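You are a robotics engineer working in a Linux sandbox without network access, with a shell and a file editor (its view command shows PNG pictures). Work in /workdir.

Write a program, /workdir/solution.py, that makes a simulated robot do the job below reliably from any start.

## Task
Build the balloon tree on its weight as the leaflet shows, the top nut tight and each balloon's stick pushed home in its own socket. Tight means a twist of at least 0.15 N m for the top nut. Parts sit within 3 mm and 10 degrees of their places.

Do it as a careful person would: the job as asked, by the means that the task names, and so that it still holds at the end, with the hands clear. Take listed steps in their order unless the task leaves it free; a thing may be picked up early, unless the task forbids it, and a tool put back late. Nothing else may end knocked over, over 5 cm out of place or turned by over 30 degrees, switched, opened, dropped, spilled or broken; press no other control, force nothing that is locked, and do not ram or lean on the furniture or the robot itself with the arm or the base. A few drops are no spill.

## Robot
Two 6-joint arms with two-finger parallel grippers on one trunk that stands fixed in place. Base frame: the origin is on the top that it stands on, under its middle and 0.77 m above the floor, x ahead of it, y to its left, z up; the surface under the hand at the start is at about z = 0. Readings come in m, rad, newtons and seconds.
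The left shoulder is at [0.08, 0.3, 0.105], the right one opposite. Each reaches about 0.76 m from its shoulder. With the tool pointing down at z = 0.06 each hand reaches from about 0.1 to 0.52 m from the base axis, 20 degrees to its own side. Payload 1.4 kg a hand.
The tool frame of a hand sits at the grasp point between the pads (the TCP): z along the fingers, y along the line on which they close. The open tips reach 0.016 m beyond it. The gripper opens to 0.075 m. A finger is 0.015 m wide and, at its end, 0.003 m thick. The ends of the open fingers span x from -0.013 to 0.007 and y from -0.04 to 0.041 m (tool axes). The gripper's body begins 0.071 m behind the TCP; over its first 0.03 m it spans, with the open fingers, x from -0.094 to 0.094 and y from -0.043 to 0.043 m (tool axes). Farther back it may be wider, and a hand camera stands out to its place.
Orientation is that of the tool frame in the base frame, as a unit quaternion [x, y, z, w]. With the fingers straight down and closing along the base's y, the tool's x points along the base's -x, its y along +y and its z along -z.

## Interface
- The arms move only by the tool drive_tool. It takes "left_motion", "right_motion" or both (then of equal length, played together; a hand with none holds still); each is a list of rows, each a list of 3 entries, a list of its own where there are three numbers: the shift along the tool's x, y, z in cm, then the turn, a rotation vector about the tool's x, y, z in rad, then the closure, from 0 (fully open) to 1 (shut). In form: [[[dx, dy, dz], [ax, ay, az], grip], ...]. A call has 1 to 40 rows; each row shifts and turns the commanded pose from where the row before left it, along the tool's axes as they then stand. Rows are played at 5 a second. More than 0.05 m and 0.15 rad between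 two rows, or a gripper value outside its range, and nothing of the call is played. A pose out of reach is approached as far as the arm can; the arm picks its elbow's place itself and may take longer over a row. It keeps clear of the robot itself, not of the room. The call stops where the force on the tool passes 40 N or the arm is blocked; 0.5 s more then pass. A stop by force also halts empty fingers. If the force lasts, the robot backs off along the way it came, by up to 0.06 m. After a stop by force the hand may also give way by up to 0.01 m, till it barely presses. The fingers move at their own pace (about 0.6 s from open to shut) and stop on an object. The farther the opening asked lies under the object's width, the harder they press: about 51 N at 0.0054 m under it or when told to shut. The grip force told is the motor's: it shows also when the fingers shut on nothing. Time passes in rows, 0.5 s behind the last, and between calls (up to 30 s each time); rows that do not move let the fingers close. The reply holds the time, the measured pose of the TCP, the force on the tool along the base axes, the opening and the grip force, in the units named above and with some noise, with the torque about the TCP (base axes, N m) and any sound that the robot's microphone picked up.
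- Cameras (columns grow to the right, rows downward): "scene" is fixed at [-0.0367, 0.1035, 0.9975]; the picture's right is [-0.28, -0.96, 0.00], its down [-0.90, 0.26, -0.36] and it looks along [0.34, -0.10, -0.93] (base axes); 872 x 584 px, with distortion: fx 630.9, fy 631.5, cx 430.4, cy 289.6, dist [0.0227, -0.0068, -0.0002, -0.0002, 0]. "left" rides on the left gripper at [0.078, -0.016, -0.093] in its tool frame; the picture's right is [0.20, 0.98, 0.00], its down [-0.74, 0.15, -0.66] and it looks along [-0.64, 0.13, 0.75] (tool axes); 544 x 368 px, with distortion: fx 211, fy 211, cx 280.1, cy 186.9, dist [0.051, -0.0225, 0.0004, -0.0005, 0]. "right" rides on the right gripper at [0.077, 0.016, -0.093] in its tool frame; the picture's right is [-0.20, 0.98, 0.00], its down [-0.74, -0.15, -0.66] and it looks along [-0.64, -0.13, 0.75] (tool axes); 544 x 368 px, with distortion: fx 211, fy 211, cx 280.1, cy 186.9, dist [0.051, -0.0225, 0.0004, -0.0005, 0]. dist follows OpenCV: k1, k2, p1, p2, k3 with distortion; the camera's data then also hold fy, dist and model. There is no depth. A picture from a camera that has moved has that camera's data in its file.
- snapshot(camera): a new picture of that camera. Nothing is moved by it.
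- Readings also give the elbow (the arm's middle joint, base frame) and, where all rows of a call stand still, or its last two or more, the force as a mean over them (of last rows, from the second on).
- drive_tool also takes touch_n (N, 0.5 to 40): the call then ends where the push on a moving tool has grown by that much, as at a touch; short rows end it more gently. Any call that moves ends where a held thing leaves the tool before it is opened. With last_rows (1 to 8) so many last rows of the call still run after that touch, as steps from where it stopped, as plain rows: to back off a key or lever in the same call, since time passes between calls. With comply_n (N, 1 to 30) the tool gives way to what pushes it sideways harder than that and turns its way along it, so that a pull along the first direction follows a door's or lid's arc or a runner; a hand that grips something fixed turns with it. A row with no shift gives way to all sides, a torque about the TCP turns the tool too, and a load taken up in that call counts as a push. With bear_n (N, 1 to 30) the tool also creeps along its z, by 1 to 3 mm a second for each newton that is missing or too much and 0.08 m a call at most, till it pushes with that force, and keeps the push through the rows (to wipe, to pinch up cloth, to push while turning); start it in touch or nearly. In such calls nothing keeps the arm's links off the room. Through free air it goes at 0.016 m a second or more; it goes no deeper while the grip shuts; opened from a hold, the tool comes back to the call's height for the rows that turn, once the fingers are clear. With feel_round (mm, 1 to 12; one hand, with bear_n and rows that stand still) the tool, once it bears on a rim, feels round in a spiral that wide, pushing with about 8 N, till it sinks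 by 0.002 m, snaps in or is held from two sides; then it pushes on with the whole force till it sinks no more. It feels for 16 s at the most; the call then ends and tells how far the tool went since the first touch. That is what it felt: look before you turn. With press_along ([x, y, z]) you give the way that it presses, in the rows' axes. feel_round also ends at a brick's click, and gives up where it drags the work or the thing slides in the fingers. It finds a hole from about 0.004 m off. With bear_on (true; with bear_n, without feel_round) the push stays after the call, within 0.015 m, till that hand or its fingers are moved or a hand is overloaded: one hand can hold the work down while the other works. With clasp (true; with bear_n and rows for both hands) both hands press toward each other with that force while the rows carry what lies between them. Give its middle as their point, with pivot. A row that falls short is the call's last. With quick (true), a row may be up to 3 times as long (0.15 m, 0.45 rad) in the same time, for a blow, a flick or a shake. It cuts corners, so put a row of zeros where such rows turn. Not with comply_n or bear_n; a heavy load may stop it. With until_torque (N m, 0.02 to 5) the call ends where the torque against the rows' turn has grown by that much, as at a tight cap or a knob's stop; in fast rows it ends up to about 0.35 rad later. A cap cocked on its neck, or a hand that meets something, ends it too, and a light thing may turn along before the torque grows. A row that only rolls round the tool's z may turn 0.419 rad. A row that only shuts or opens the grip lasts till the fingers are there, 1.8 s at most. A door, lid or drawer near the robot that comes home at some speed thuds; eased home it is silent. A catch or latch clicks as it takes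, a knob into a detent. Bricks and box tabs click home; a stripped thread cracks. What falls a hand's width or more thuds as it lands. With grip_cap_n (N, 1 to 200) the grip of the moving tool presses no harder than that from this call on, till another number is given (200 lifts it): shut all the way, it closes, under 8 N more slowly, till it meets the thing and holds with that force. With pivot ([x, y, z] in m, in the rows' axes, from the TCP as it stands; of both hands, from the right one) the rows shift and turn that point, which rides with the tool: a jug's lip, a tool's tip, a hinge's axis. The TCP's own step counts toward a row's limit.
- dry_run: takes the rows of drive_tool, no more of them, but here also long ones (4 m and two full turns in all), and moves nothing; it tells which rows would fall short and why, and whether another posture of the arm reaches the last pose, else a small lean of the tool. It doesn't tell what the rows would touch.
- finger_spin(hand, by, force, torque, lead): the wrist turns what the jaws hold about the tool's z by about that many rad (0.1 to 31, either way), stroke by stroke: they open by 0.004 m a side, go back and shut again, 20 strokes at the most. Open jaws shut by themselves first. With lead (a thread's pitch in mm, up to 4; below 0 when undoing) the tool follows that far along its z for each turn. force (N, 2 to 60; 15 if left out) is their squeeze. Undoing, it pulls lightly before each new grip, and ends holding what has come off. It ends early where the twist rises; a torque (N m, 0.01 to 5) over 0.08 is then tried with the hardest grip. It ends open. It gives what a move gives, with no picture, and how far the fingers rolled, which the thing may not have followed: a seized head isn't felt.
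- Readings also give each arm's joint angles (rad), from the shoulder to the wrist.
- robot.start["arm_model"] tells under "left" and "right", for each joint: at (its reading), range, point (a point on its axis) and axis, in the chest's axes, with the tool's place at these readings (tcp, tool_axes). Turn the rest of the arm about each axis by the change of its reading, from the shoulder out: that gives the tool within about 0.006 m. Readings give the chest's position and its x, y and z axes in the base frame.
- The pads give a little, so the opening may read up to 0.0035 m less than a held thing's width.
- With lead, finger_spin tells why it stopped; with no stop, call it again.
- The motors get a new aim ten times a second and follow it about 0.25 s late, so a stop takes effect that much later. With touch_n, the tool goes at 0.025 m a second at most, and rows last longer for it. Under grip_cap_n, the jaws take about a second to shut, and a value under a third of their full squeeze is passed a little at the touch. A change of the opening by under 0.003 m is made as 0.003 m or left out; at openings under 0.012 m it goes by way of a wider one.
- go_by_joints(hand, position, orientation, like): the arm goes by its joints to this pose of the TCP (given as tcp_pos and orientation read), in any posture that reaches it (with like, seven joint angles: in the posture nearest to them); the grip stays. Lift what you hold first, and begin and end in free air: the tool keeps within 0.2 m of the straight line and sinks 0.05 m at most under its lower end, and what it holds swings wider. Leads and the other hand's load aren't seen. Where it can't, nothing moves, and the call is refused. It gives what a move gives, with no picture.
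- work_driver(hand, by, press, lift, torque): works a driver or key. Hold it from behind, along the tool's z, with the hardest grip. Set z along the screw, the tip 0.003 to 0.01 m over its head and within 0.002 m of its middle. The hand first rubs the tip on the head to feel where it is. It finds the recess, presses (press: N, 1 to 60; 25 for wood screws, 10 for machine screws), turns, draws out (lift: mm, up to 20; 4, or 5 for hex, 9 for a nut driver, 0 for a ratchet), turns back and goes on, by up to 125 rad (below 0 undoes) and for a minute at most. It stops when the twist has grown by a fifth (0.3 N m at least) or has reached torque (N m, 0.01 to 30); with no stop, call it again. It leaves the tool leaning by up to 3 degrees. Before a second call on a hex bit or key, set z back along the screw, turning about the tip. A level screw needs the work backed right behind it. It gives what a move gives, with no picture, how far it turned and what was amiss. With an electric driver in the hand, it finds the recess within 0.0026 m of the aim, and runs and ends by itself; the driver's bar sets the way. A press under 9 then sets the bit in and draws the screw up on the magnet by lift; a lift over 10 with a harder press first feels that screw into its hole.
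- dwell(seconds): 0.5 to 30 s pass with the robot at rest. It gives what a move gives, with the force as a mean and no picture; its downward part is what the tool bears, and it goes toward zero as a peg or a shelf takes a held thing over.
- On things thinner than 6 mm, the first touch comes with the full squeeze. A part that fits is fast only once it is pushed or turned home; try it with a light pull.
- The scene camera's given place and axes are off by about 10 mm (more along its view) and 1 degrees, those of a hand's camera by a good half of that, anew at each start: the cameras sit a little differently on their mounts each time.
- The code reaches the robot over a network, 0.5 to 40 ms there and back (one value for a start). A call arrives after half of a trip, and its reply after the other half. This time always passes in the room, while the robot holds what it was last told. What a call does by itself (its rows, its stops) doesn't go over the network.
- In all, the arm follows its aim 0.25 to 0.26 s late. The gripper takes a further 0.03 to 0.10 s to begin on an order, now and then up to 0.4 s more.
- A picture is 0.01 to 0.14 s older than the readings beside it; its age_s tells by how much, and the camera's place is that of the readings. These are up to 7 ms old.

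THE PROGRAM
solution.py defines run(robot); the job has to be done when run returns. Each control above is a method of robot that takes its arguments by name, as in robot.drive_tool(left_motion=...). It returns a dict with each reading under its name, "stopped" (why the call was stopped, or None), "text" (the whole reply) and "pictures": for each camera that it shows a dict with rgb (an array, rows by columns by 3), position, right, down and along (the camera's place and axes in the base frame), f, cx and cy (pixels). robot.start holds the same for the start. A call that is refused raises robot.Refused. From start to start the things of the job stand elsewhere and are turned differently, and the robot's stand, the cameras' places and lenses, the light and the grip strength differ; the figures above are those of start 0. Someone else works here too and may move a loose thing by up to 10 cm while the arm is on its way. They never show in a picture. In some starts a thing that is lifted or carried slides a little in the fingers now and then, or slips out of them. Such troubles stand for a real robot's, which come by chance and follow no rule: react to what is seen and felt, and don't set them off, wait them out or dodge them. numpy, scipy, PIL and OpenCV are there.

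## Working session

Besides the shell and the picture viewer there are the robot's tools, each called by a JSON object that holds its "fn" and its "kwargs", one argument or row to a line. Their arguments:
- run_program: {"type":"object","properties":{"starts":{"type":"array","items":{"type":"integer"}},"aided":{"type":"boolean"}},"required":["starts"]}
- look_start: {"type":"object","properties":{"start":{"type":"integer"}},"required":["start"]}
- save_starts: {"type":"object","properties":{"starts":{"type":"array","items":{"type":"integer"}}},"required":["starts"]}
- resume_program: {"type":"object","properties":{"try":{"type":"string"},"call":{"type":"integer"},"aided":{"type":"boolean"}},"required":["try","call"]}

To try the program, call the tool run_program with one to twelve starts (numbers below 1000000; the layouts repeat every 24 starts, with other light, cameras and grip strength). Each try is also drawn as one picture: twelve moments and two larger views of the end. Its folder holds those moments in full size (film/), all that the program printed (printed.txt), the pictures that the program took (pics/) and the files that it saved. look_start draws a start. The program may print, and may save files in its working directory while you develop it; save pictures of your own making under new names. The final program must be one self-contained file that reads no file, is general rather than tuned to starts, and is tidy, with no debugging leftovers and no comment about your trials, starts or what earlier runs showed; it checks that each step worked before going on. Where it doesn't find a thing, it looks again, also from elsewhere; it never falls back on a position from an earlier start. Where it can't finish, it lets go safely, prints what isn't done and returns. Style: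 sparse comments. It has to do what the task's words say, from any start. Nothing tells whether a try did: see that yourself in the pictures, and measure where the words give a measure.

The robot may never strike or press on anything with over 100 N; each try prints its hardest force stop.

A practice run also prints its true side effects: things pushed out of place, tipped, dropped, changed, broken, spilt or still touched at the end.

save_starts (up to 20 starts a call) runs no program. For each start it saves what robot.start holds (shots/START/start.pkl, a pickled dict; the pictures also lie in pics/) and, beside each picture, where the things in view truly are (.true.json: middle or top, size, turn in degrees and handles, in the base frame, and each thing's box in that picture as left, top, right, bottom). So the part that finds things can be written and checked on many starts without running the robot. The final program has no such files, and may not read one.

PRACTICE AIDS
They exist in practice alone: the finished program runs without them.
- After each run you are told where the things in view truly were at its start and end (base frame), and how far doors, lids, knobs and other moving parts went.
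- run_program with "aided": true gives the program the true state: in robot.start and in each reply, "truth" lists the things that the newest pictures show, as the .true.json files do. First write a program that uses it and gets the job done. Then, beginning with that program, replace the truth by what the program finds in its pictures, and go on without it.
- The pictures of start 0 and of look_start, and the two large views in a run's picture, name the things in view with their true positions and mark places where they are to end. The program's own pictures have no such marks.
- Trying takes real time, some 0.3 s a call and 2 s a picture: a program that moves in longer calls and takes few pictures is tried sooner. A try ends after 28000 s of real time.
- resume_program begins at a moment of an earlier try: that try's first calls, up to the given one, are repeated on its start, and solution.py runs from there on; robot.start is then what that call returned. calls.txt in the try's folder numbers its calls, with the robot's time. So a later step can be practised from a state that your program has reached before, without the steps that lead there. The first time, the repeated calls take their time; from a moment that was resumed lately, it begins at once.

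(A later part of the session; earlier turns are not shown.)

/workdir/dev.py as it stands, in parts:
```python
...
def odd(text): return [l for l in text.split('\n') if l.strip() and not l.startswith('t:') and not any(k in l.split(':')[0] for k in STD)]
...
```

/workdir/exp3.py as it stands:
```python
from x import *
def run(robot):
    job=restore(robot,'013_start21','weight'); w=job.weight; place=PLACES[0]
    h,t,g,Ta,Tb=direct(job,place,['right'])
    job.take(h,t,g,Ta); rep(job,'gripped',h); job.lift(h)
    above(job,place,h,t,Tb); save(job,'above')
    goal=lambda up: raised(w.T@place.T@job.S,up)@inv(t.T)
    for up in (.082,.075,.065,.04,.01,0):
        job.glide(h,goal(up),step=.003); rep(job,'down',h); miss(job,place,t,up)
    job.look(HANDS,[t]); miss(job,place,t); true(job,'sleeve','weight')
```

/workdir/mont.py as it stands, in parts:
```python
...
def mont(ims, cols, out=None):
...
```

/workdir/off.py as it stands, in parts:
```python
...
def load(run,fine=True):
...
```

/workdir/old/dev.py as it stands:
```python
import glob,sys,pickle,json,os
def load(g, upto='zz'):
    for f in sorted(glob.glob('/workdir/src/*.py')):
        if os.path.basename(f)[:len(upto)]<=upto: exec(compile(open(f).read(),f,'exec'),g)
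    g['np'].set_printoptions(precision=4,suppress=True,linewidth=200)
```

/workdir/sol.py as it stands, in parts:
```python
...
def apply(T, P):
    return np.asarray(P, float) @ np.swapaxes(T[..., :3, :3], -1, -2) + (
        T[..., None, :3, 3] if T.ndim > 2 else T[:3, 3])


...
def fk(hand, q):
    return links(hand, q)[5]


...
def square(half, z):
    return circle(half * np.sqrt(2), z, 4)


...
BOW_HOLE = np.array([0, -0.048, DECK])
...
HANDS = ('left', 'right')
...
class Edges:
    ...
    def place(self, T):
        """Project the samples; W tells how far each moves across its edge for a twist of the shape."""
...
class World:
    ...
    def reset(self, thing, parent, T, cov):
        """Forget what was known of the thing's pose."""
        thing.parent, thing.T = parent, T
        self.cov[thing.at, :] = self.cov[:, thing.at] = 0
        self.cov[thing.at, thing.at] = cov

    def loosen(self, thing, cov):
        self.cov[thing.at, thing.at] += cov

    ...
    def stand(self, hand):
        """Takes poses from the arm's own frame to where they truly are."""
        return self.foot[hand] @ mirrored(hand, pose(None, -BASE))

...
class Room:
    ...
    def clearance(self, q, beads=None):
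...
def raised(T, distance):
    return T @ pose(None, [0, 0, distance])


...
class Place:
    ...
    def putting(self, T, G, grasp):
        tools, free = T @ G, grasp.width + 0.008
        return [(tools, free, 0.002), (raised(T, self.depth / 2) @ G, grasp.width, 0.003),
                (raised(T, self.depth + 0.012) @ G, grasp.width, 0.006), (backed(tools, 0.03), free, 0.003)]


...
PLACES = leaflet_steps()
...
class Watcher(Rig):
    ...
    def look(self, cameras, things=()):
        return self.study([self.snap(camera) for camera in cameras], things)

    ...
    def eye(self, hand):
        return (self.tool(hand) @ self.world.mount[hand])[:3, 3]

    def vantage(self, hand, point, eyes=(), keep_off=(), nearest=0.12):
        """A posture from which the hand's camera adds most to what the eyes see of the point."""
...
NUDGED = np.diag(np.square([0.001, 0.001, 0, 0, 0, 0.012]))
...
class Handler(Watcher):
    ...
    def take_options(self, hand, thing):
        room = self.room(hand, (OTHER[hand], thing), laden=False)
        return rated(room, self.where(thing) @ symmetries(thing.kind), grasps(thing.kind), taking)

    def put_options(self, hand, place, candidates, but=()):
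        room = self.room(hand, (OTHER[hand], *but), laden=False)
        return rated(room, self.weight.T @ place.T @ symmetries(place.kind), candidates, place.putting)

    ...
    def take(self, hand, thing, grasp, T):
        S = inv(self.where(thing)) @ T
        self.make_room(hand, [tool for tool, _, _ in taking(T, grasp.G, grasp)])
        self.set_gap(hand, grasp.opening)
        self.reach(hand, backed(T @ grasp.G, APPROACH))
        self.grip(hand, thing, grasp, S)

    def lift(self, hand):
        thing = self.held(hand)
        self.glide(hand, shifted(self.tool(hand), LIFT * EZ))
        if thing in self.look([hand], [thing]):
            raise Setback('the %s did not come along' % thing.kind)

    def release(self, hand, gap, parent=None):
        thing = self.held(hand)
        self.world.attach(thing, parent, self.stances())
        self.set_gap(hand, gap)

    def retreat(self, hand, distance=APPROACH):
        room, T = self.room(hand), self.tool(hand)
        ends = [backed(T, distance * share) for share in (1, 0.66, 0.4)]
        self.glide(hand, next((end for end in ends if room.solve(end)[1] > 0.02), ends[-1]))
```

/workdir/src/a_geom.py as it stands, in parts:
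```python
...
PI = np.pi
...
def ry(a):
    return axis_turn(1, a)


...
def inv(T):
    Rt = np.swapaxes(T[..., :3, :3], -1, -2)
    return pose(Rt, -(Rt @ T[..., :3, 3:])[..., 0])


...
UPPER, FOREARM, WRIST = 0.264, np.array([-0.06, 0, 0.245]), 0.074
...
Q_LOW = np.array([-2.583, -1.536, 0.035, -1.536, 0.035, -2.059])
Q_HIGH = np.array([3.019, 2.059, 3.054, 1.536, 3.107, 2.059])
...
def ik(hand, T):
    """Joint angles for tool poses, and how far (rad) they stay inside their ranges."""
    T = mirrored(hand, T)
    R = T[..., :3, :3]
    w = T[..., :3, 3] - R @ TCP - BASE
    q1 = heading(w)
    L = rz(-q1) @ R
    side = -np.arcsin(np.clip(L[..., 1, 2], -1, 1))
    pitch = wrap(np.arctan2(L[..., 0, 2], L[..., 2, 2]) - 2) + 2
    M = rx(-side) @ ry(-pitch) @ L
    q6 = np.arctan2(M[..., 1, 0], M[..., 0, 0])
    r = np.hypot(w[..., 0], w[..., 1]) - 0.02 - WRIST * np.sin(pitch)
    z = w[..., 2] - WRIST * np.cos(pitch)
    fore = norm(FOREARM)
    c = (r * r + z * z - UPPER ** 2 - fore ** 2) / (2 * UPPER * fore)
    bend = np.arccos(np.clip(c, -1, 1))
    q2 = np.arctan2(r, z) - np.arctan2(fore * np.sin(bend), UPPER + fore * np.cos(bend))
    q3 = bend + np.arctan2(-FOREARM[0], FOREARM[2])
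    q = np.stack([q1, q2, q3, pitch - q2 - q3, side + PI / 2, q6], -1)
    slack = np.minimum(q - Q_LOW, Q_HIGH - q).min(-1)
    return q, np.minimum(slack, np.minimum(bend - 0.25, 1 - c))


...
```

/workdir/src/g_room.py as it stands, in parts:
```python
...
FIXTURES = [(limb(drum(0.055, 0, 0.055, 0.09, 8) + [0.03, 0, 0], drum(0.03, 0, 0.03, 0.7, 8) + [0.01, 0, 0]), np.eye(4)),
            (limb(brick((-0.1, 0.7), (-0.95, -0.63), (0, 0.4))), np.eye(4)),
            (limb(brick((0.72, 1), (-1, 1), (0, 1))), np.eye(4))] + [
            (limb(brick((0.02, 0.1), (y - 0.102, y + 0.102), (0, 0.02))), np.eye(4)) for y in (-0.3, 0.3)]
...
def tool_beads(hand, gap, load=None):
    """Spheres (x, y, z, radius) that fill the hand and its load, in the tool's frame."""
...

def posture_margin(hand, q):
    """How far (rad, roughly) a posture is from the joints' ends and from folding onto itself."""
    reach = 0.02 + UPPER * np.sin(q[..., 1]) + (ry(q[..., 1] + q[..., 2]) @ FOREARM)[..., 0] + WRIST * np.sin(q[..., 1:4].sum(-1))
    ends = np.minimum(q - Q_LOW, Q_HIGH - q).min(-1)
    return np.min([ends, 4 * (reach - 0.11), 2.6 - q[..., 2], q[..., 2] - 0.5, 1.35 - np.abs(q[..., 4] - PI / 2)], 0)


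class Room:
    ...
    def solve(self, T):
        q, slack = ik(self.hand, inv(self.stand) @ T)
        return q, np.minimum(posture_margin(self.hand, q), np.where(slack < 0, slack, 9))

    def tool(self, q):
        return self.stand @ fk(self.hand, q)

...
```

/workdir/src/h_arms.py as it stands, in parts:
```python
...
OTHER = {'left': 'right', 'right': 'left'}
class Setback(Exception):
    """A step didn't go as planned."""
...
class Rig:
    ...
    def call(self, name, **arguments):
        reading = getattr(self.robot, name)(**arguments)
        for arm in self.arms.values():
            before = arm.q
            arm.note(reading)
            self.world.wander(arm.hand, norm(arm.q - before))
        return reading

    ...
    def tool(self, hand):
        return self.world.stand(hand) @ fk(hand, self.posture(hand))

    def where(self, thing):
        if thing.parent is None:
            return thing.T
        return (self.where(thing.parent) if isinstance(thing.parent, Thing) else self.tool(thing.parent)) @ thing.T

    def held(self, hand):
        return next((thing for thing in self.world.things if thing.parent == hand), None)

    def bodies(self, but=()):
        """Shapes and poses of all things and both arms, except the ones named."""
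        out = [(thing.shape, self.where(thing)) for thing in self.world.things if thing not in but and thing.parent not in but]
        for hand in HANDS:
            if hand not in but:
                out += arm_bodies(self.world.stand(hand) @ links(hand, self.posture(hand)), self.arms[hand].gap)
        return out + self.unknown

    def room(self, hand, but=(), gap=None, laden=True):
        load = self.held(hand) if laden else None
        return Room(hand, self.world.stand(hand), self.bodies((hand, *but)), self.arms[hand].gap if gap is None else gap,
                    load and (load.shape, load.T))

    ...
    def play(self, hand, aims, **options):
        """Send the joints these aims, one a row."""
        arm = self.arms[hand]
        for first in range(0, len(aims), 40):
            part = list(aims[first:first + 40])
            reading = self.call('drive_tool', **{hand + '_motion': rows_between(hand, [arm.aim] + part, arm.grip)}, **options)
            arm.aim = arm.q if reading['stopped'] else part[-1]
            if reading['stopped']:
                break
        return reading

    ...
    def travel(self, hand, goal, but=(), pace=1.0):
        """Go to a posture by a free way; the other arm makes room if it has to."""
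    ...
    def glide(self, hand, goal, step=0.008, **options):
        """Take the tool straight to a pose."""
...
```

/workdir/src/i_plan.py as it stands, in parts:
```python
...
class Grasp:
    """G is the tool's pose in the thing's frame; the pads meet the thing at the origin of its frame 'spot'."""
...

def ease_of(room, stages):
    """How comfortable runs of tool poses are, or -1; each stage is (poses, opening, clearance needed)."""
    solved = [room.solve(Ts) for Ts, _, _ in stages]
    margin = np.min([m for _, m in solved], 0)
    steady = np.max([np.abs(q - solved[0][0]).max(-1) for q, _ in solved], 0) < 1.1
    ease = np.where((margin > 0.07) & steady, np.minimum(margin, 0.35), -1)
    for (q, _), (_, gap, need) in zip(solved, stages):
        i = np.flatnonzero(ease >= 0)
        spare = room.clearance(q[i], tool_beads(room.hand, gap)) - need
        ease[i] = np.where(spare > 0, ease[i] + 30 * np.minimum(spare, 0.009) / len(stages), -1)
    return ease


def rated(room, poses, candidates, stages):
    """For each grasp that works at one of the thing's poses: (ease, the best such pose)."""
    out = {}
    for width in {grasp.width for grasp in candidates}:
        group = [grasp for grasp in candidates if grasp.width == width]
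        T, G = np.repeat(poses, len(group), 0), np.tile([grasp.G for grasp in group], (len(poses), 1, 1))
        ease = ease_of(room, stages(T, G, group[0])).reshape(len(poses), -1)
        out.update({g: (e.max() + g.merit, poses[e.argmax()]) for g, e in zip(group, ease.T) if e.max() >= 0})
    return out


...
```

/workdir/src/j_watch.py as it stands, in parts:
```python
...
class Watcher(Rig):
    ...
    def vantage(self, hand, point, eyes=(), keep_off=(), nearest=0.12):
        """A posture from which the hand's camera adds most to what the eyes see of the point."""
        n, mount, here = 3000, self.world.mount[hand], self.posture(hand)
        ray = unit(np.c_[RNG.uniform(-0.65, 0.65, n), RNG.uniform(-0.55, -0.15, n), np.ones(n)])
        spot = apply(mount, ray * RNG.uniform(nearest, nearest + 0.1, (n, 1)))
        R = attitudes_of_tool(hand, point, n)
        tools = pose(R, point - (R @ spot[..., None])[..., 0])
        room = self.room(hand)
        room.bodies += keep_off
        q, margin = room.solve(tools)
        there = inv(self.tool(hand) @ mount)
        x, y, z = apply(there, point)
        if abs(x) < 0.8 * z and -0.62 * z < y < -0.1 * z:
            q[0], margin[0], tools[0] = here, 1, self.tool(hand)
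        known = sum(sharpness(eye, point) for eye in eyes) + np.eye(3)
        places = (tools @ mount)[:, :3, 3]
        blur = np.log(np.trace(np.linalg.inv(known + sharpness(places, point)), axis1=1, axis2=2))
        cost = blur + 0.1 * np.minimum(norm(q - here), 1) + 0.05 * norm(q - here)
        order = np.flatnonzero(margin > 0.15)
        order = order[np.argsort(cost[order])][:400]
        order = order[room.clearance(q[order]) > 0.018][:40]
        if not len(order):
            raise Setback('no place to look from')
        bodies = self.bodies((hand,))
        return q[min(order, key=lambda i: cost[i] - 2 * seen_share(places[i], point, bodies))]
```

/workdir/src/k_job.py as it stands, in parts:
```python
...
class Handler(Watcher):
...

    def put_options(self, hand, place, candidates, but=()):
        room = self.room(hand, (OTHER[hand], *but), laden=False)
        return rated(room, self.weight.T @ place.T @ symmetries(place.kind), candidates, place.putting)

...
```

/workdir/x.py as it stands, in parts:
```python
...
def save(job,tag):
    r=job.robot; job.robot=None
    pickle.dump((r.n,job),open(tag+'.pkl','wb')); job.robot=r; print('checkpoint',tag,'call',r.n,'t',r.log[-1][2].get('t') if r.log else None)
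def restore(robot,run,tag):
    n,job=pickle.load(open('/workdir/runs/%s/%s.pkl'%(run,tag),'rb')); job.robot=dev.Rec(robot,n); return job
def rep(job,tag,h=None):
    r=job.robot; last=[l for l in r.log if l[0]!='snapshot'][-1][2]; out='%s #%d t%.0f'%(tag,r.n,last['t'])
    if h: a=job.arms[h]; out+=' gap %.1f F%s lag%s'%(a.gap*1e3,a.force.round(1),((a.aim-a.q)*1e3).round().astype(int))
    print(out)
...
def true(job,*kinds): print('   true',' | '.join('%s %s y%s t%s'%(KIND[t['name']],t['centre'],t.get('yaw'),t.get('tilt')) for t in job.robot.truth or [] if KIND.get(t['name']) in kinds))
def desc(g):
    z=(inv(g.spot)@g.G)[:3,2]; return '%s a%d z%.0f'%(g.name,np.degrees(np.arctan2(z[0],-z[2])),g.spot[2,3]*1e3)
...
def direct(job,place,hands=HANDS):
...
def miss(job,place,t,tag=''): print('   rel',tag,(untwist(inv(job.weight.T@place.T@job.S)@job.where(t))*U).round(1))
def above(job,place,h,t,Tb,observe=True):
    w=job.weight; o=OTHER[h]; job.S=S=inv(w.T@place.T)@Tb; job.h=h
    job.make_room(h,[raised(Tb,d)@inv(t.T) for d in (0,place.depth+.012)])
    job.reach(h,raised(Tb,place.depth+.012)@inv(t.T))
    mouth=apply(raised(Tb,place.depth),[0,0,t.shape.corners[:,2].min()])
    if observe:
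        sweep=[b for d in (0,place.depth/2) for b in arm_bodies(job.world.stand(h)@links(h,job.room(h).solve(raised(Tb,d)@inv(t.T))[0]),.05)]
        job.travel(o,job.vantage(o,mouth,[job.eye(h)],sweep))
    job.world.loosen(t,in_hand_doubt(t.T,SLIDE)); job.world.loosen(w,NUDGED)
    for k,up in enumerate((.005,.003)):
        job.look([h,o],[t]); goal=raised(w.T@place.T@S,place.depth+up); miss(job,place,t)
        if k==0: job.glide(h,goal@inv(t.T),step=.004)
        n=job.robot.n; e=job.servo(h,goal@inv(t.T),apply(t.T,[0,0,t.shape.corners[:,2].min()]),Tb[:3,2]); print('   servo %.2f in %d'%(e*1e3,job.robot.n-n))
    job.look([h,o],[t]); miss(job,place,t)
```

{"fn": "resume_program", "kwargs": {
  "try": "013_start21",
  "call": 65,
  "aided": true
}}

```text
start 21: the program crashed; ended at 121 s after 11 calls; force stops 0; side effects: wj sleeve0 is still touched; picture: runs/015_start21/film.png
truly, at the start (base frame, m): balloon weight middle [0.306, 0.058, 0.064], turned -51.0 degrees; pegged bow middle [0.23, -0.213, 0.025], turned -90.0 degrees; spacer sleeve middle [0.282, -0.089, 0.03], turned -60.0 degrees; four-socket hub middle [0.38, -0.131, 0.032], turned -90.0 degrees; spacer sleeve middle [0.45, -0.157, 0.012], turned -151.0 degrees; two-socket hub middle [0.356, -0.242, 0.03], turned 74.0 degrees; pink heart balloon middle [0.272, 0.355, 0.073], turned -85.0 degrees; pink heart balloon middle [0.342, 0.216, 0.073], turned -74.0 degrees; teal round balloon middle [0.196, 0.32, 0.076], turned -89.0 degrees; teal round balloon middle [0.413, 0.248, 0.076], turned -89.0 degrees; purple heart balloon middle [0.197, 0.214, 0.073], turned -89.0 degrees; purple heart balloon middle [0.341, 0.32, 0.073], turned -67.0 degrees; gold star balloon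 middle [0.414, 0.358, 0.07], turned -89.0 degrees; top nut middle [0.257, -0.301, 0.013], turned -63.0 degrees; balloon block middle [0.307, 0.285, 0.011], turned -89.0 degrees; hub board middle [0.305, -0.168, 0.009], turned -90.0 degrees
truly, at the end (base frame, m): balloon weight middle [0.231, 0.021, 0.064], turned -88.0 degrees; pegged bow middle [0.23, -0.213, 0.025], turned -90.0 degrees; spacer sleeve middle [0.254, 0.0, 0.214], turned -76.0 degrees; four-socket hub middle [0.38, -0.131, 0.032], turned -90.0 degrees; spacer sleeve middle [0.45, -0.157, 0.012], turned -151.0 degrees; two-socket hub middle [0.356, -0.242, 0.03], turned 74.0 degrees; pink heart balloon middle [0.272, 0.355, 0.073], turned -85.0 degrees; pink heart balloon middle [0.342, 0.216, 0.073], turned -74.0 degrees; teal round balloon middle [0.196, 0.32, 0.076], turned -89.0 degrees; teal round balloon middle [0.413, 0.248, 0.076], turned -89.0 degrees; purple heart balloon middle [0.197, 0.214, 0.073], turned -89.0 degrees; purple heart balloon middle [0.341, 0.32, 0.073], turned -67.0 degrees; gold star balloon middle [0.414, 0.358, 0.07], turned -89.0 degrees; top nut middle [0.257, -0.301, 0.013], turned -63.0 degrees; hub board middle [0.305, -0.168, 0.009], turned -90.0 degrees; balloon block middle [0.307, 0.285, 0.011], turned -89.0 degrees
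lower sleeve (np.float64(0.82), 'right', 'body a-24 z4')
   look #68 r: sleeve 51/0.66 weight 115/0.72
   look #70 r: sleeve 56/0.64 weight 108/0.67
gripped #73 t116 gap 20.9 F[ 1.6 -0.6  2.1] lag[  1   5   8 -12  15   6]
   look #75 r: sleeve 51/0.46 weight 106/0.68
  #76 drive_tool: None | right hand out of reach, approached as far as the arm can: row 11 (row 11: joint 6 at its end (1 is at the shoulder); short by 0.011 m and 0.035 rad)
Traceback (most recent call last):
  File "/workdir/exp3.py", line 6, in run
    above(job,place,h,t,Tb); save(job,'above')
    ~~~~~^^^^^^^^^^^^^^^^^^
  File "/workdir/x.py", line 45, in above
    job.reach(h,raised(Tb,place.depth+.012)@inv(t.T))
    ~~~~~~~~~^^^^^^^^^^^^^^^^^^^^^^^^^^^^^^^^^^^^^^^^
  File "/workdir/sol.py", line 1774, in reach
    self.travel(hand, self.room(hand).solve(T)[0], **options)
    ~~~~~~~~~~~^^^^^^^^^^^^^^^^^^^^^^^^^^^^^^^^^^^^^^^^^^^^^^
  File "/workdir/sol.py", line 1467, in travel
    raise Setback('the %s arm was held up' % hand)
sol.Setback: the right arm was held up
```

```bash
cd /workdir && python - <<'E'
s=open('src/a_geom.py').read()
s=s.replace('''    """Joint angles for tool poses, and how far (rad) they stay inside their ranges."""''','''    """Joint angles for tool poses, and whether these lie within the arm's length."""''')
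s=s.replace('''    slack = np.minimum(q - Q_LOW, Q_HIGH - q).min(-1)
    return q, np.minimum(slack, np.minimum(bend - 0.25, 1 - c))''','''    return q, np.abs(c) < 1''')
open('src/a_geom.py','w').write(s)
s=open('src/g_room.py').read()
a=s.index('def posture_margin'); b=s.index('    def tool(self, q)')
s=s[:a]+'''def posture_margin(q):
    """How far (rad, roughly) joint readings are from the joints' ends and from folding the arm onto itself."""
    reach = 0.02 + UPPER * np.sin(q[..., 1]) + (ry(q[..., 1] + q[..., 2]) @ FOREARM)[..., 0] + WRIST * np.sin(q[..., 1:4].sum(-1))
    ends = np.minimum(q - Q_LOW, Q_HIGH - q).min(-1)
    return np.min([ends, 4 * (reach - 0.11), 2.6 - q[..., 2], q[..., 2] - 0.5, 1.35 - np.abs(q[..., 4] - PI / 2)], 0)


class Room:
    """The obstacles for one arm; joint angles here are the true ones, not the readings."""

    def __init__(self, hand, world, bodies, gap, load=None):
        self.hand, self.stand, self.bodies = hand, world.stand(hand), bodies + FIXTURES
        self.offset, self.beads = world.error[hand][:6], tool_beads(hand, gap, load)

    def margin(self, q):
        return posture_margin(q - self.offset)

    def solve(self, T):
        q, within = ik(self.hand, inv(self.stand) @ T)
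        return q, np.where(within, self.margin(q), -1)

'''+s[b:]
s=s.replace('posture_margin(self.hand, ','self.margin(')
open('src/g_room.py','w').write(s)
s=open('src/h_arms.py').read()
s=s.replace('Room(hand, self.world.stand(hand), ','Room(hand, self.world, ')
s=s.replace('''            part = list(aims[first:first + 40])''','''            part = list(np.clip(aims[first:first + 40], Q_LOW + 0.005, Q_HIGH - 0.005))''')
open('src/h_arms.py','w').write(s)
s=open('src/i_plan.py').read()
s=s.replace("np.minimum(margin, 0.35), -1)","np.sqrt(np.clip(margin, 0, 0.4)), -1)")
open('src/i_plan.py','w').write(s)
s=open('x.py').read()
s=s.replace('''    w=job.weight; o=OTHER[h]; job.S''','''    g=Grasp('held',np.eye(4),job.arms[h].gap+.001,0,inv(t.T)); Tb=job.put_options(h,place,[g])[g][1]
    w=job.weight; o=OTHER[h]; job.S''')
open('x.py','w').write(s)
E
python -c "import x"; grep -n "posture_margin" src/*.py
```

```text
src/g_room.py:69:def posture_margin(q):
src/g_room.py:84:        return posture_margin(q - self.offset)
```

{"fn": "resume_program", "kwargs": {
  "try": "013_start21",
  "call": 65,
  "aided": true
}}

```text
start 21: the program crashed; ended at 120 s after 10 calls; force stops 0; side effects: wj sleeve0 is still touched; picture: runs/016_start21/film.png
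truly, at the start (base frame, m): balloon weight middle [0.306, 0.058, 0.064], turned -51.0 degrees; pegged bow middle [0.23, -0.213, 0.025], turned -90.0 degrees; spacer sleeve middle [0.282, -0.089, 0.03], turned -60.0 degrees; four-socket hub middle [0.38, -0.131, 0.032], turned -90.0 degrees; spacer sleeve middle [0.45, -0.157, 0.012], turned -151.0 degrees; two-socket hub middle [0.356, -0.242, 0.03], turned 74.0 degrees; pink heart balloon middle [0.272, 0.355, 0.073], turned -85.0 degrees; pink heart balloon middle [0.342, 0.216, 0.073], turned -74.0 degrees; teal round balloon middle [0.196, 0.32, 0.076], turned -89.0 degrees; teal round balloon middle [0.413, 0.248, 0.076], turned -89.0 degrees; purple heart balloon middle [0.197, 0.214, 0.073], turned -89.0 degrees; purple heart balloon middle [0.341, 0.32, 0.073], turned -67.0 degrees; gold star balloon middle [0.414, 0.358, 0.07], turned -89.0 degrees; top nut middle [0.257, -0.301, 0.013], turned -63.0 degrees; balloon block middle [0.307, 0.285, 0.011], turned -89.0 degrees; hub board middle [0.305, -0.168, 0.009], turned -90.0 degrees
truly, at the end (base frame, m): balloon weight middle [0.231, 0.021, 0.064], turned -88.0 degrees; pegged bow middle [0.23, -0.213, 0.025], turned -90.0 degrees; spacer sleeve middle [0.283, -0.088, 0.062], turned -60.0 degrees; four-socket hub middle [0.38, -0.131, 0.032], turned -90.0 degrees; spacer sleeve middle [0.45, -0.157, 0.012], turned -151.0 degrees; two-socket hub middle [0.356, -0.242, 0.03], turned 74.0 degrees; pink heart balloon middle [0.272, 0.355, 0.073], turned -85.0 degrees; pink heart balloon middle [0.342, 0.216, 0.073], turned -74.0 degrees; teal round balloon middle [0.196, 0.32, 0.076], turned -89.0 degrees; teal round balloon middle [0.413, 0.248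, 0.076], turned -89.0 degrees; purple heart balloon middle [0.197, 0.214, 0.073], turned -89.0 degrees; purple heart balloon middle [0.341, 0.32, 0.073], turned -67.0 degrees; gold star balloon middle [0.414, 0.358, 0.07], turned -89.0 degrees; top nut middle [0.257, -0.301, 0.013], turned -63.0 degrees; hub board middle [0.305, -0.168, 0.009], turned -90.0 degrees; balloon block middle [0.307, 0.285, 0.011], turned -89.0 degrees
lower sleeve (np.float64(1.39), 'right', 'body a-24 z4')
   look #68 r: sleeve 51/0.65 weight 117/0.72
   look #70 r: sleeve 56/0.64 weight 107/0.67
gripped #73 t118 gap 20.9 F[-1.3 -2.1  3.3] lag[  3  18   7 -13  -8   8]
   look #75 r: sleeve 51/0.48 weight 107/0.70
Traceback (most recent call last):
  File "/workdir/exp3.py", line 6, in run
    above(job,place,h,t,Tb); save(job,'above')
    ~~~~~^^^^^^^^^^^^^^^^^^
  File "/workdir/x.py", line 43, in above
    g=Grasp('held',np.eye(4),job.arms[h].gap+.001,0,inv(t.T)); Tb=job.put_options(h,place,[g])[g][1]
                                                                  ~~~~~~~~~~~~~~~~~~~~~~~~~~~~^^^
KeyError: <sol.Grasp object at 0x7f2ca6eca8d0>
```

```bash
cd /workdir && cat >> x.py <<'E'
def guarded(f):
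    def run(robot):
        box={}
        try: f(robot,box)
        except Exception:
            import traceback; print(''.join(traceback.format_exc().splitlines(True)[-7:]))
            if 'job' in box: save(box['job'],'crash')
    return run
def offline(run,tag): return pickle.load(open('/workdir/runs/%s/%s.pkl'%(run,tag),'rb'))[1]
E
cat > t32.py <<'E'
from x import *
job=offline('013_start21','weight'); place=PLACES[0]; h='right'
t=[t for t in job.world.things if t.kind=='sleeve'][1]
a=job.take_options(h,t); b=job.put_options(h,place,list(a),(t,))
for g in sorted(b,key=lambda g:-a[g][0]-b[g][0])[:14]:
    room=job.room(h,('left',t)); st=place.putting(b[g][1],g.G,g)
    print(desc(g),'%.2f %.2f'%(a[g][0],b[g][0]),b[g][1][2,2].round(),[(room.solve(T)[1].round(2),(1e3*room.clearance(room.solve(T)[0],tool_beads(h,gap))[0]).round(1)) for T,gap,_ in st].__repr__().replace('np.float64',''))
E
python t32.py
```

```text
body a-24 z4 0.76 0.63 1.0 [((0.32), (2.2)), ((0.32), (6.1)), ((0.32), (14.2)), ((0.36), (10.1))]
body a-24 z0 0.75 0.63 1.0 [((0.33), (4.6)), ((0.33), (6.1)), ((0.32), (16.6)), ((0.37), (10.1))]
body a36 z4 0.70 0.63 1.0 [((0.44), (3.9)), ((0.59), (6.1)), ((0.74), (17.2)), ((0.47), (10.1))]
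body a-24 z4 0.73 0.60 1.0 [((0.33), (8.6)), ((0.33), (6.1)), ((0.32), (20.6)), ((0.37), (10.1))]
body a48 z4 0.59 0.61 1.0 [((0.36), (4.8)), ((0.5), (3.8)), ((0.64), (16.8)), ((0.39), (14.1))]
```

```bash
cd /workdir && python - <<'E'
s=open('src/i_plan.py').read()
a=s.index('def ease_of'); b=s.index('def rated')
s=s[:a]+'''def ease_of(room, stages, leeway=0.0):
    """How comfortable runs of tool poses are, or -1; each stage is (poses, opening, clearance needed)."""
    solved = [room.solve(Ts) for Ts, _, _ in stages]
    margin = np.min([m for _, m in solved], 0) - 0.1 + 20 * leeway
    steady = np.max([np.abs(q - solved[0][0]).max(-1) for q, _ in solved], 0) < 1.1
    spare = np.where((margin > 0) & steady, 0.008, -1)
    for (q, _), (_, gap, need) in zip(solved, stages):
        i = np.flatnonzero(spare > 0)
        spare[i] = np.minimum(spare[i], room.clearance(q[i], tool_beads(room.hand, gap)) - need + leeway)
    return np.where(spare > 0, np.sqrt(np.clip(margin, 0, 0.3)) + 4 * np.sqrt(np.abs(spare)), -1)


'''+s[b:]
s=s.replace('def rated(room, poses, candidates, stages):','def rated(room, poses, candidates, stages, leeway=0.0):').replace('stages(T, G, group[0]))','stages(T, G, group[0]), leeway)')
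open('src/i_plan.py','w').write(s)
s=open('src/k_job.py').read()
s=s.replace('candidates, but=()):','candidates, but=(), leeway=0.0):').replace('candidates, place.putting)','candidates, place.putting, leeway)')
open('src/k_job.py','w').write(s)
s=open('x.py').read()
s=s.replace('job.put_options(h,place,[g])','job.put_options(h,place,[g],leeway=.004)')
open('x.py','w').write(s)
s=open('exp3.py').read()
s=s.replace('def run(robot):\n    job=restore','@guarded\ndef run(robot,box):\n    job=box["job"]=restore')
open('exp3.py','w').write(s)
E
python t32.py
```

```text
body a-24 z4 0.72 0.53 1.0 [((0.33), (8.6)), ((0.33), (6.1)), ((0.32), (20.6)), ((0.37), (10.1))]
body a-24 z0 0.65 0.57 1.0 [((0.33), (4.6)), ((0.33), (6.1)), ((0.32), (16.6)), ((0.37), (10.1))]
body a36 z4 0.62 0.56 1.0 [((0.44), (3.9)), ((0.59), (6.1)), ((0.74), (17.2)), ((0.47), (10.1))]
body a-24 z4 0.54 0.45 1.0 [((0.32), (2.2)), ((0.32), (6.1)), ((0.32), (14.2)), ((0.36), (10.1))]
body a48 z4 0.50 0.47 1.0 [((0.36), (4.8)), ((0.5), (3.8)), ((0.64), (16.8)), ((0.39), (14.1))]
```

{"fn": "resume_program", "kwargs": {
  "try": "013_start21",
  "call": 65,
  "aided": true
}}

```text
start 21: the program ran to its end; ended at 153 s after 38 calls; force stops 0; side effects: wj sleeve0 is still touched; picture: runs/017_start21/film.png
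truly, at the start (base frame, m): balloon weight middle [0.306, 0.058, 0.064], turned -51.0 degrees; pegged bow middle [0.23, -0.213, 0.025], turned -90.0 degrees; spacer sleeve middle [0.282, -0.089, 0.03], turned -60.0 degrees; four-socket hub middle [0.38, -0.131, 0.032], turned -90.0 degrees; spacer sleeve middle [0.45, -0.157, 0.012], turned -151.0 degrees; two-socket hub middle [0.356, -0.242, 0.03], turned 74.0 degrees; pink heart balloon middle [0.272, 0.355, 0.073], turned -85.0 degrees; pink heart balloon middle [0.342, 0.216, 0.073], turned -74.0 degrees; teal round balloon middle [0.196, 0.32, 0.076], turned -89.0 degrees; teal round balloon middle [0.413, 0.248, 0.076], turned -89.0 degrees; purple heart balloon middle [0.197, 0.214, 0.073], turned -89.0 degrees; purple heart balloon middle [0.341, 0.32, 0.073], turned -67.0 degrees; gold star balloon middle [0.414, 0.358, 0.07], turned -89.0 degrees; top nut middle [0.257, -0.301, 0.013], turned -63.0 degrees; balloon block middle [0.307, 0.285, 0.011], turned -89.0 degrees; hub board middle [0.305, -0.168, 0.009], turned -90.0 degrees
truly, at the end (base frame, m): balloon weight middle [0.231, 0.021, 0.064], turned -88.0 degrees; pegged bow middle [0.23, -0.213, 0.025], turned -90.0 degrees; spacer sleeve middle [0.231, 0.021, 0.047], turned 178.0 degrees; four-socket hub middle [0.38, -0.131, 0.032], turned -90.0 degrees; spacer sleeve middle [0.45, -0.157, 0.012], turned -151.0 degrees; two-socket hub middle [0.356, -0.242, 0.03], turned 74.0 degrees; pink heart balloon middle [0.272, 0.355, 0.073], turned -85.0 degrees; pink heart balloon middle [0.342, 0.216, 0.073], turned -74.0 degrees; teal round balloon middle [0.196, 0.32, 0.076], turned -89.0 degrees; teal round balloon middle [0.413, 0.248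, 0.076], turned -89.0 degrees; purple heart balloon middle [0.197, 0.214, 0.073], turned -89.0 degrees; purple heart balloon middle [0.341, 0.32, 0.073], turned -67.0 degrees; gold star balloon middle [0.414, 0.358, 0.07], turned -89.0 degrees; top nut middle [0.257, -0.301, 0.013], turned -63.0 degrees; hub board middle [0.305, -0.168, 0.009], turned -90.0 degrees; balloon block middle [0.307, 0.285, 0.011], turned -89.0 degrees
lower sleeve (np.float64(1.25), 'right', 'body a-24 z4')
   look #68 r: sleeve 50/0.65 weight 117/0.72
   look #70 r: sleeve 54/0.64 weight 111/0.70
gripped #74 t119 gap 20.9 F[ 1.2 -0.6  1.1] lag[ 1  4 10  7 10  7]
   look #76 r: sleeve 51/0.44 weight 106/0.67
   look #80 r+l: sleeve 72/0.45 weight 413/0.61
   rel  [ -0.5   0.3 105.5   0.3   1.    0.4]
   servo 0.93 in 5
   look #88 r+l: sleeve 76/0.47 weight 414/0.60
   rel  [ 0.   0.2 96.1 -0.4 -0.8 -2.3]
   servo 0.85 in 5
   look #95 r+l: sleeve 75/0.45 weight 408/0.60
   rel  [-0.1  0.8 95.6 -0.9  1.7  0.9]
checkpoint above call 95 t None
down #96 t145 gap 20.9 F[0.  7.2 2. ] lag[-11 -20  12 -15 -21  12]
   rel 0.082 [-0.8  0.4 78.3 -0.3  0.7  0.1]
down #97 t146 gap 20.9 F[-1.2  5.   2.5] lag[ -8 -17  21 -22 -16 -14]
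   rel 0.075 [-0.7  0.4 74.  -0.   0.5 -0.1]
down #98 t147 gap 20.9 F[0.3 5.3 2.5] lag[ -5 -13  21 -22   3 -18]
   rel 0.065 [-0.8  0.2 65.3 -0.   0.3 -0.1]
down #99 t149 gap 20.9 F[0.3 0.1 2.4] lag[  2  12  18 -17   2  -2]
   rel 0.04 [-0.3  0.4 40.6  0.  -0.1 -0.1]
down #100 t152 gap 20.9 F[0.  1.  2.4] lag[  2  16  14 -11  -1 -13]
   rel 0.01 [-0.1  0.6 10.8 -0.  -0.3  0.1]
down #101 t153 gap 20.9 F[-1.4 -0.4  3.8] lag[ -9  18  11  -9 -12  -3]
   rel 0 [-0.3  0.   0.9 -0.1 -0.4  0. ]
   look #103 l+r: sleeve 60/0.40 weight 445/0.58
   rel  [-0.5 -0.1  0.9  0.2 -0.4 -0.1]
   true weight [0.231, 0.021, 0.064] y-88.0 t0 | sleeve [0.231, 0.021, 0.047] y178.0 t3 | sleeve [0.45, -0.157, 0.012] y-151.0 t0
```

```bash
cd /workdir && cat > vw.py <<'E'
import sys,cv2; from mont import mont
run=sys.argv[1]; ims=[cv2.imread('runs/%s/look_%s.jpg'%(run,k)) for k in sys.argv[2:]]
n=len(ims); s=.72 if n<=4 else .48
mont([cv2.resize(i,None,fx=s,fy=s,interpolation=cv2.INTER_AREA) for i in ims],2 if n<=4 else 3,'v/a.png')
E
python vw.py 017_start21 095r 095l
```

```text
(no output)
```

View /workdir/v/a.png

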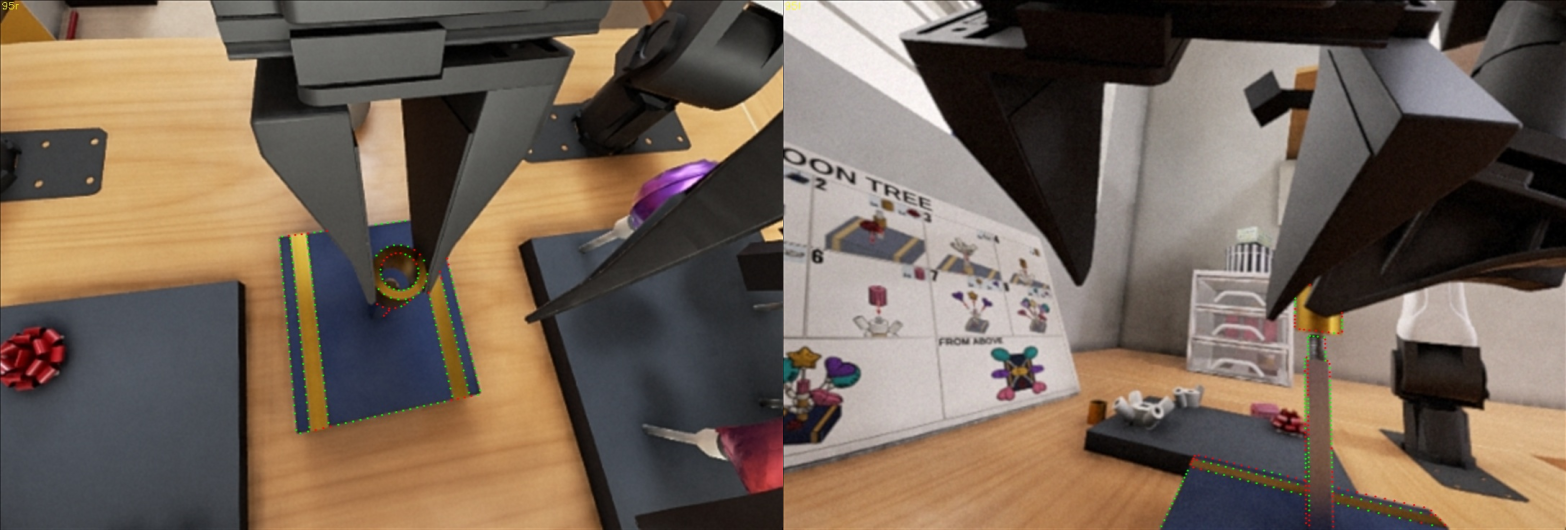

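```bash
cd /workdir && python - <<'E'
s=open('x.py').read()
s=s.replace("        job.travel(o,job.vantage(","        job.arms[o].grip=.9; job.travel(o,job.vantage(")
s=s.replace("Tb[:3,2]); print('   servo","Tb[:3,2],within=.0007,lever=.012,tries=4); print('   servo")
s+='''
def finish(job,place,h,t):
    w=job.weight; job.release(h,job.arms[h].gap+.01,w); job.world.reset(t,w,place.T@job.S,np.diag(np.square([.0005,.0005,.003,.02,.02,.05]))); job.retreat(h,.035)
    job.world.loosen(w,NUDGED); job.look(HANDS,[t]); miss(job,place,t,'left'); true(job,t.kind,'weight')
def goal(job,place,t,up): return raised(job.weight.T@place.T@job.S,up)@inv(t.T)
def still(job,h,n,**o):
    r=job.call('drive_tool',**{h+'_motion':[[[0,0,0],[0,0,0],job.arms[h].grip]]*n},**o); return r
'''
open('x.py','w').write(s)
E
cat > exp3.py <<'E'
from x import *
@guarded
def run(robot,box):
    job=box["job"]=restore(robot,'017_start21','above'); w=job.weight; place=PLACES[0]; h=job.h; t=job.held(h)
    job.glide(h,goal(job,place,t,.07),step=.003); job.glide(h,goal(job,place,t,0),step=.006); finish(job,place,h,t)
    place=PLACES[1]; h,t,g,Ta,Tb=direct(job,place)
    job.take(h,t,g,Ta); rep(job,'gripped',h); job.lift(h); true(job,'bow')
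    above(job,place,h,t,Tb); save(job,'bow')
    for up in (.009,.005,0,-.003):
        job.glide(h,goal(job,place,t,up),step=.002); rep(job,'down',h); miss(job,place,t,up)
    along=(-(t.T[:3,2])).tolist()
    for f in (8,18):
        r=still(job,h,8,bear_n=f,press_along=along); rep(job,'bear',h); miss(job,place,t,f); print(dev.odd(r['text']))
        still(job,h,3); rep(job,'after',h); miss(job,place,t)
    job.look(HANDS,[t]); miss(job,place,t); true(job,'bow','weight')
    finish(job,place,h,t); rep(job,'away',h)
E
python -c "import x"
```

```text
(no output)
```

{"fn": "resume_program", "kwargs": {
  "try": "017_start21",
  "call": 95,
  "aided": true
}}

```text
start 21: the program ran to its end; ended at 179 s after 19 calls; force stops 0; side effects: wj tree bow is still touched; picture: runs/018_start21/film.png
truly, at the start (base frame, m): balloon weight middle [0.306, 0.058, 0.064], turned -51.0 degrees; pegged bow middle [0.23, -0.213, 0.025], turned -90.0 degrees; spacer sleeve middle [0.282, -0.089, 0.03], turned -60.0 degrees; four-socket hub middle [0.38, -0.131, 0.032], turned -90.0 degrees; spacer sleeve middle [0.45, -0.157, 0.012], turned -151.0 degrees; two-socket hub middle [0.356, -0.242, 0.03], turned 74.0 degrees; pink heart balloon middle [0.272, 0.355, 0.073], turned -85.0 degrees; pink heart balloon middle [0.342, 0.216, 0.073], turned -74.0 degrees; teal round balloon middle [0.196, 0.32, 0.076], turned -89.0 degrees; teal round balloon middle [0.413, 0.248, 0.076], turned -89.0 degrees; purple heart balloon middle [0.197, 0.214, 0.073], turned -89.0 degrees; purple heart balloon middle [0.341, 0.32, 0.073], turned -67.0 degrees; gold star balloon middle [0.414, 0.358, 0.07], turned -89.0 degrees; top nut middle [0.257, -0.301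, 0.013], turned -63.0 degrees; balloon block middle [0.307, 0.285, 0.011], turned -89.0 degrees; hub board middle [0.305, -0.168, 0.009], turned -90.0 degrees
truly, at the end (base frame, m): balloon weight middle [0.231, 0.021, 0.064], turned -88.0 degrees; pegged bow middle [0.182, 0.018, 0.064], turned 3.0 degrees; spacer sleeve middle [0.231, 0.022, 0.047], turned 178.0 degrees; four-socket hub middle [0.38, -0.131, 0.032], turned -90.0 degrees; spacer sleeve middle [0.45, -0.157, 0.012], turned -151.0 degrees; two-socket hub middle [0.356, -0.242, 0.03], turned 74.0 degrees; pink heart balloon middle [0.272, 0.355, 0.073], turned -85.0 degrees; pink heart balloon middle [0.342, 0.216, 0.073], turned -74.0 degrees; teal round balloon middle [0.196, 0.32, 0.076], turned -89.0 degrees; teal round balloon middle [0.413, 0.248, 0.076], turned -89.0 degrees; purple heart balloon middle [0.197, 0.214, 0.073], turned -89.0 degrees; purple heart balloon middle [0.341, 0.32, 0.073], turned -67.0 degrees; gold star balloon middle [0.414, 0.358, 0.07], turned -89.0 degrees; top nut middle [0.257, -0.301, 0.013], turned -63.0 degrees; hub board middle [0.305, -0.168, 0.009], turned -90.0 degrees; balloon block middle [0.307, 0.285, 0.011], turned -89.0 degrees
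   look #101 l+r: sleeve 86/0.50 weight 439/0.63
   rel left [ 0.6  0.  -0.   0.2  0.2 -0. ]
   true weight [0.231, 0.021, 0.064] y-88.0 t0 | sleeve [0.231, 0.022, 0.047] y178.0 t0 | sleeve [0.45, -0.157, 0.012] y-151.0 t0
bow (np.float64(0.84), 'right', 'dome a0 z8')
   look #104 r: bow 71/0.53 weight 287/0.65 sleeve 55/0.34
   look #106 r: bow 74/0.49 weight 234/0.62 sleeve 58/0.37
gripped #110 t166 gap 38.2 F[0.  0.5 1.3] lag[-3  6  9  6  9  7]
   look #112 r: bow 70/0.47 weight 288/0.66 sleeve 58/0.39
   true bow [0.229, -0.213, 0.059] y-89.0 t1
    ~~~~~^^^^^^^^^^^^^^^^^^
  File "/workdir/x.py", line 50, in above
    job.arms[o].grip=.9; job.travel(o,job.vantage(o,mouth,[job.eye(h)],sweep))
                                      ~~~~~~~~~~~^^^^^^^^^^^^^^^^^^^^^^^^^^^^
  File "/workdir/sol.py", line 1745, in vantage
    raise Setback('no place to look from')
sol.Setback: no place to look from

checkpoint crash call 114 t 178.7
```

```bash
cd /workdir && python - <<'E'
s=open('src/j_watch.py').read()
a=s.index('        order = np.flatnonzero(margin > 0.15)'); b=s.index('        bodies = self.bodies((hand,))')
s=s[:a]+'''        order = np.flatnonzero(margin > 0.15)
        order = order[room.clearance(q[order]) > 0.018]
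        order = order[np.argsort(cost[order])][:60]
        if not len(order):
            raise Setback('no place to look from')
'''+s[b:]
s=s.replace("nearest + 0.1,","nearest + 0.14,")
open('src/j_watch.py','w').write(s)
E
cat > t32.py <<'E'
from x import *
job=offline('018_start21','crash'); job.arms['left'].gap=.008
for k in range(3):
    t0=time.time(); q=job.vantage('left',apply(job.weight.T,BOW_HOLE),[job.eye('right')]); print(q,time.time()-t0,(fk('left',q)@job.world.mount['left'])[:3,3],job.eye('right'))
E
python t32.py
cat > exp3.py <<'E'
from x import *
@guarded
def run(robot,box):
    job=box["job"]=restore(robot,'018_start21','crash'); w=job.weight; place=PLACES[1]; h=job.h; t=job.held(h)
    above(job,place,h,t,None); save(job,'bow')
    for up in (.009,.005,0,-.003):
        job.glide(h,goal(job,place,t,up),step=.002); rep(job,'down',h); miss(job,place,t,up)
    along=(-(t.T[:3,2])).tolist()
    for f in (8,18):
        r=still(job,h,8,bear_n=f,press_along=along); rep(job,'bear',h); miss(job,place,t,f); print(dev.odd(r['text']))
        still(job,h,3); rep(job,'after',h); miss(job,place,t)
    job.look(HANDS,[t]); miss(job,place,t); true(job,'bow','weight')
    finish(job,place,h,t); rep(job,'away',h)
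E
```

```text
[0.5754 0.5295 1.264  1.4017 0.7798 0.645 ] 0.8496732711791992 [0.2646 0.0347 0.2694] [ 0.2167 -0.0544  0.1643]
[ 0.586   0.1389  1.8743  1.1201  0.8691 -0.761 ] 0.12146449089050293 [0.2398 0.1859 0.1352] [ 0.2167 -0.0544  0.1643]
[0.5928 0.3791 1.4379 1.3481 1.0478 1.2606] 0.11068344116210938 [ 0.268  -0.0064  0.2648] [ 0.2167 -0.0544  0.1643]
```

{"fn": "resume_program", "kwargs": {
  "try": "018_start21",
  "call": 114,
  "aided": true
}}

```text
start 21: the program ran to its end; ended at 180 s after 1 calls; force stops 0; side effects: wj tree bow is still touched; picture: runs/019_start21/film.png
truly, at the start (base frame, m): balloon weight middle [0.306, 0.058, 0.064], turned -51.0 degrees; pegged bow middle [0.23, -0.213, 0.025], turned -90.0 degrees; spacer sleeve middle [0.282, -0.089, 0.03], turned -60.0 degrees; four-socket hub middle [0.38, -0.131, 0.032], turned -90.0 degrees; spacer sleeve middle [0.45, -0.157, 0.012], turned -151.0 degrees; two-socket hub middle [0.356, -0.242, 0.03], turned 74.0 degrees; pink heart balloon middle [0.272, 0.355, 0.073], turned -85.0 degrees; pink heart balloon middle [0.342, 0.216, 0.073], turned -74.0 degrees; teal round balloon middle [0.196, 0.32, 0.076], turned -89.0 degrees; teal round balloon middle [0.413, 0.248, 0.076], turned -89.0 degrees; purple heart balloon middle [0.197, 0.214, 0.073], turned -89.0 degrees; purple heart balloon middle [0.341, 0.32, 0.073], turned -67.0 degrees; gold star balloon middle [0.414, 0.358, 0.07], turned -89.0 degrees; top nut middle [0.257, -0.301, 0.013], turned -63.0 degrees; balloon block middle [0.307, 0.285, 0.011], turned -89.0 degrees; hub board middle [0.305, -0.168, 0.009], turned -90.0 degrees
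truly, at the end (base frame, m): balloon weight middle [0.231, 0.021, 0.064], turned -88.0 degrees; pegged bow middle [0.184, 0.019, 0.064], turned 3.0 degrees; spacer sleeve middle [0.231, 0.022, 0.047], turned 178.0 degrees; four-socket hub middle [0.38, -0.131, 0.032], turned -90.0 degrees; spacer sleeve middle [0.45, -0.157, 0.012], turned -151.0 degrees; two-socket hub middle [0.356, -0.242, 0.03], turned 74.0 degrees; pink heart balloon middle [0.272, 0.355, 0.073], turned -85.0 degrees; pink heart balloon middle [0.342, 0.216, 0.073], turned -74.0 degrees; teal round balloon middle [0.196, 0.32, 0.076], turned -89.0 degrees; teal round balloon middle [0.413, 0.248, 0.076], turned -89.0 degrees; purple heart balloon middle [0.197, 0.214, 0.073], turned -89.0 degrees; purple heart balloon middle [0.341, 0.32, 0.073], turned -67.0 degrees; gold star balloon middle [0.414, 0.358, 0.07], turned -89.0 degrees; top nut middle [0.257, -0.301, 0.013], turned -63.0 degrees; hub board middle [0.305, -0.168, 0.009], turned -90.0 degrees; balloon block middle [0.307, 0.285, 0.011], turned -89.0 degrees
    ~~~~~^^^^^^^^^^^^^^^^^^^^
  File "/workdir/x.py", line 50, in above
    job.arms[o].grip=.9; job.travel(o,job.vantage(o,mouth,[job.eye(h)],sweep))
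                                      ~~~~~~~~~~~^^^^^^^^^^^^^^^^^^^^^^^^^^^^
  File "/workdir/sol.py", line 1745, in vantage
    raise Setback('no place to look from')
sol.Setback: no place to look from

checkpoint crash call 115 t 180.2
```

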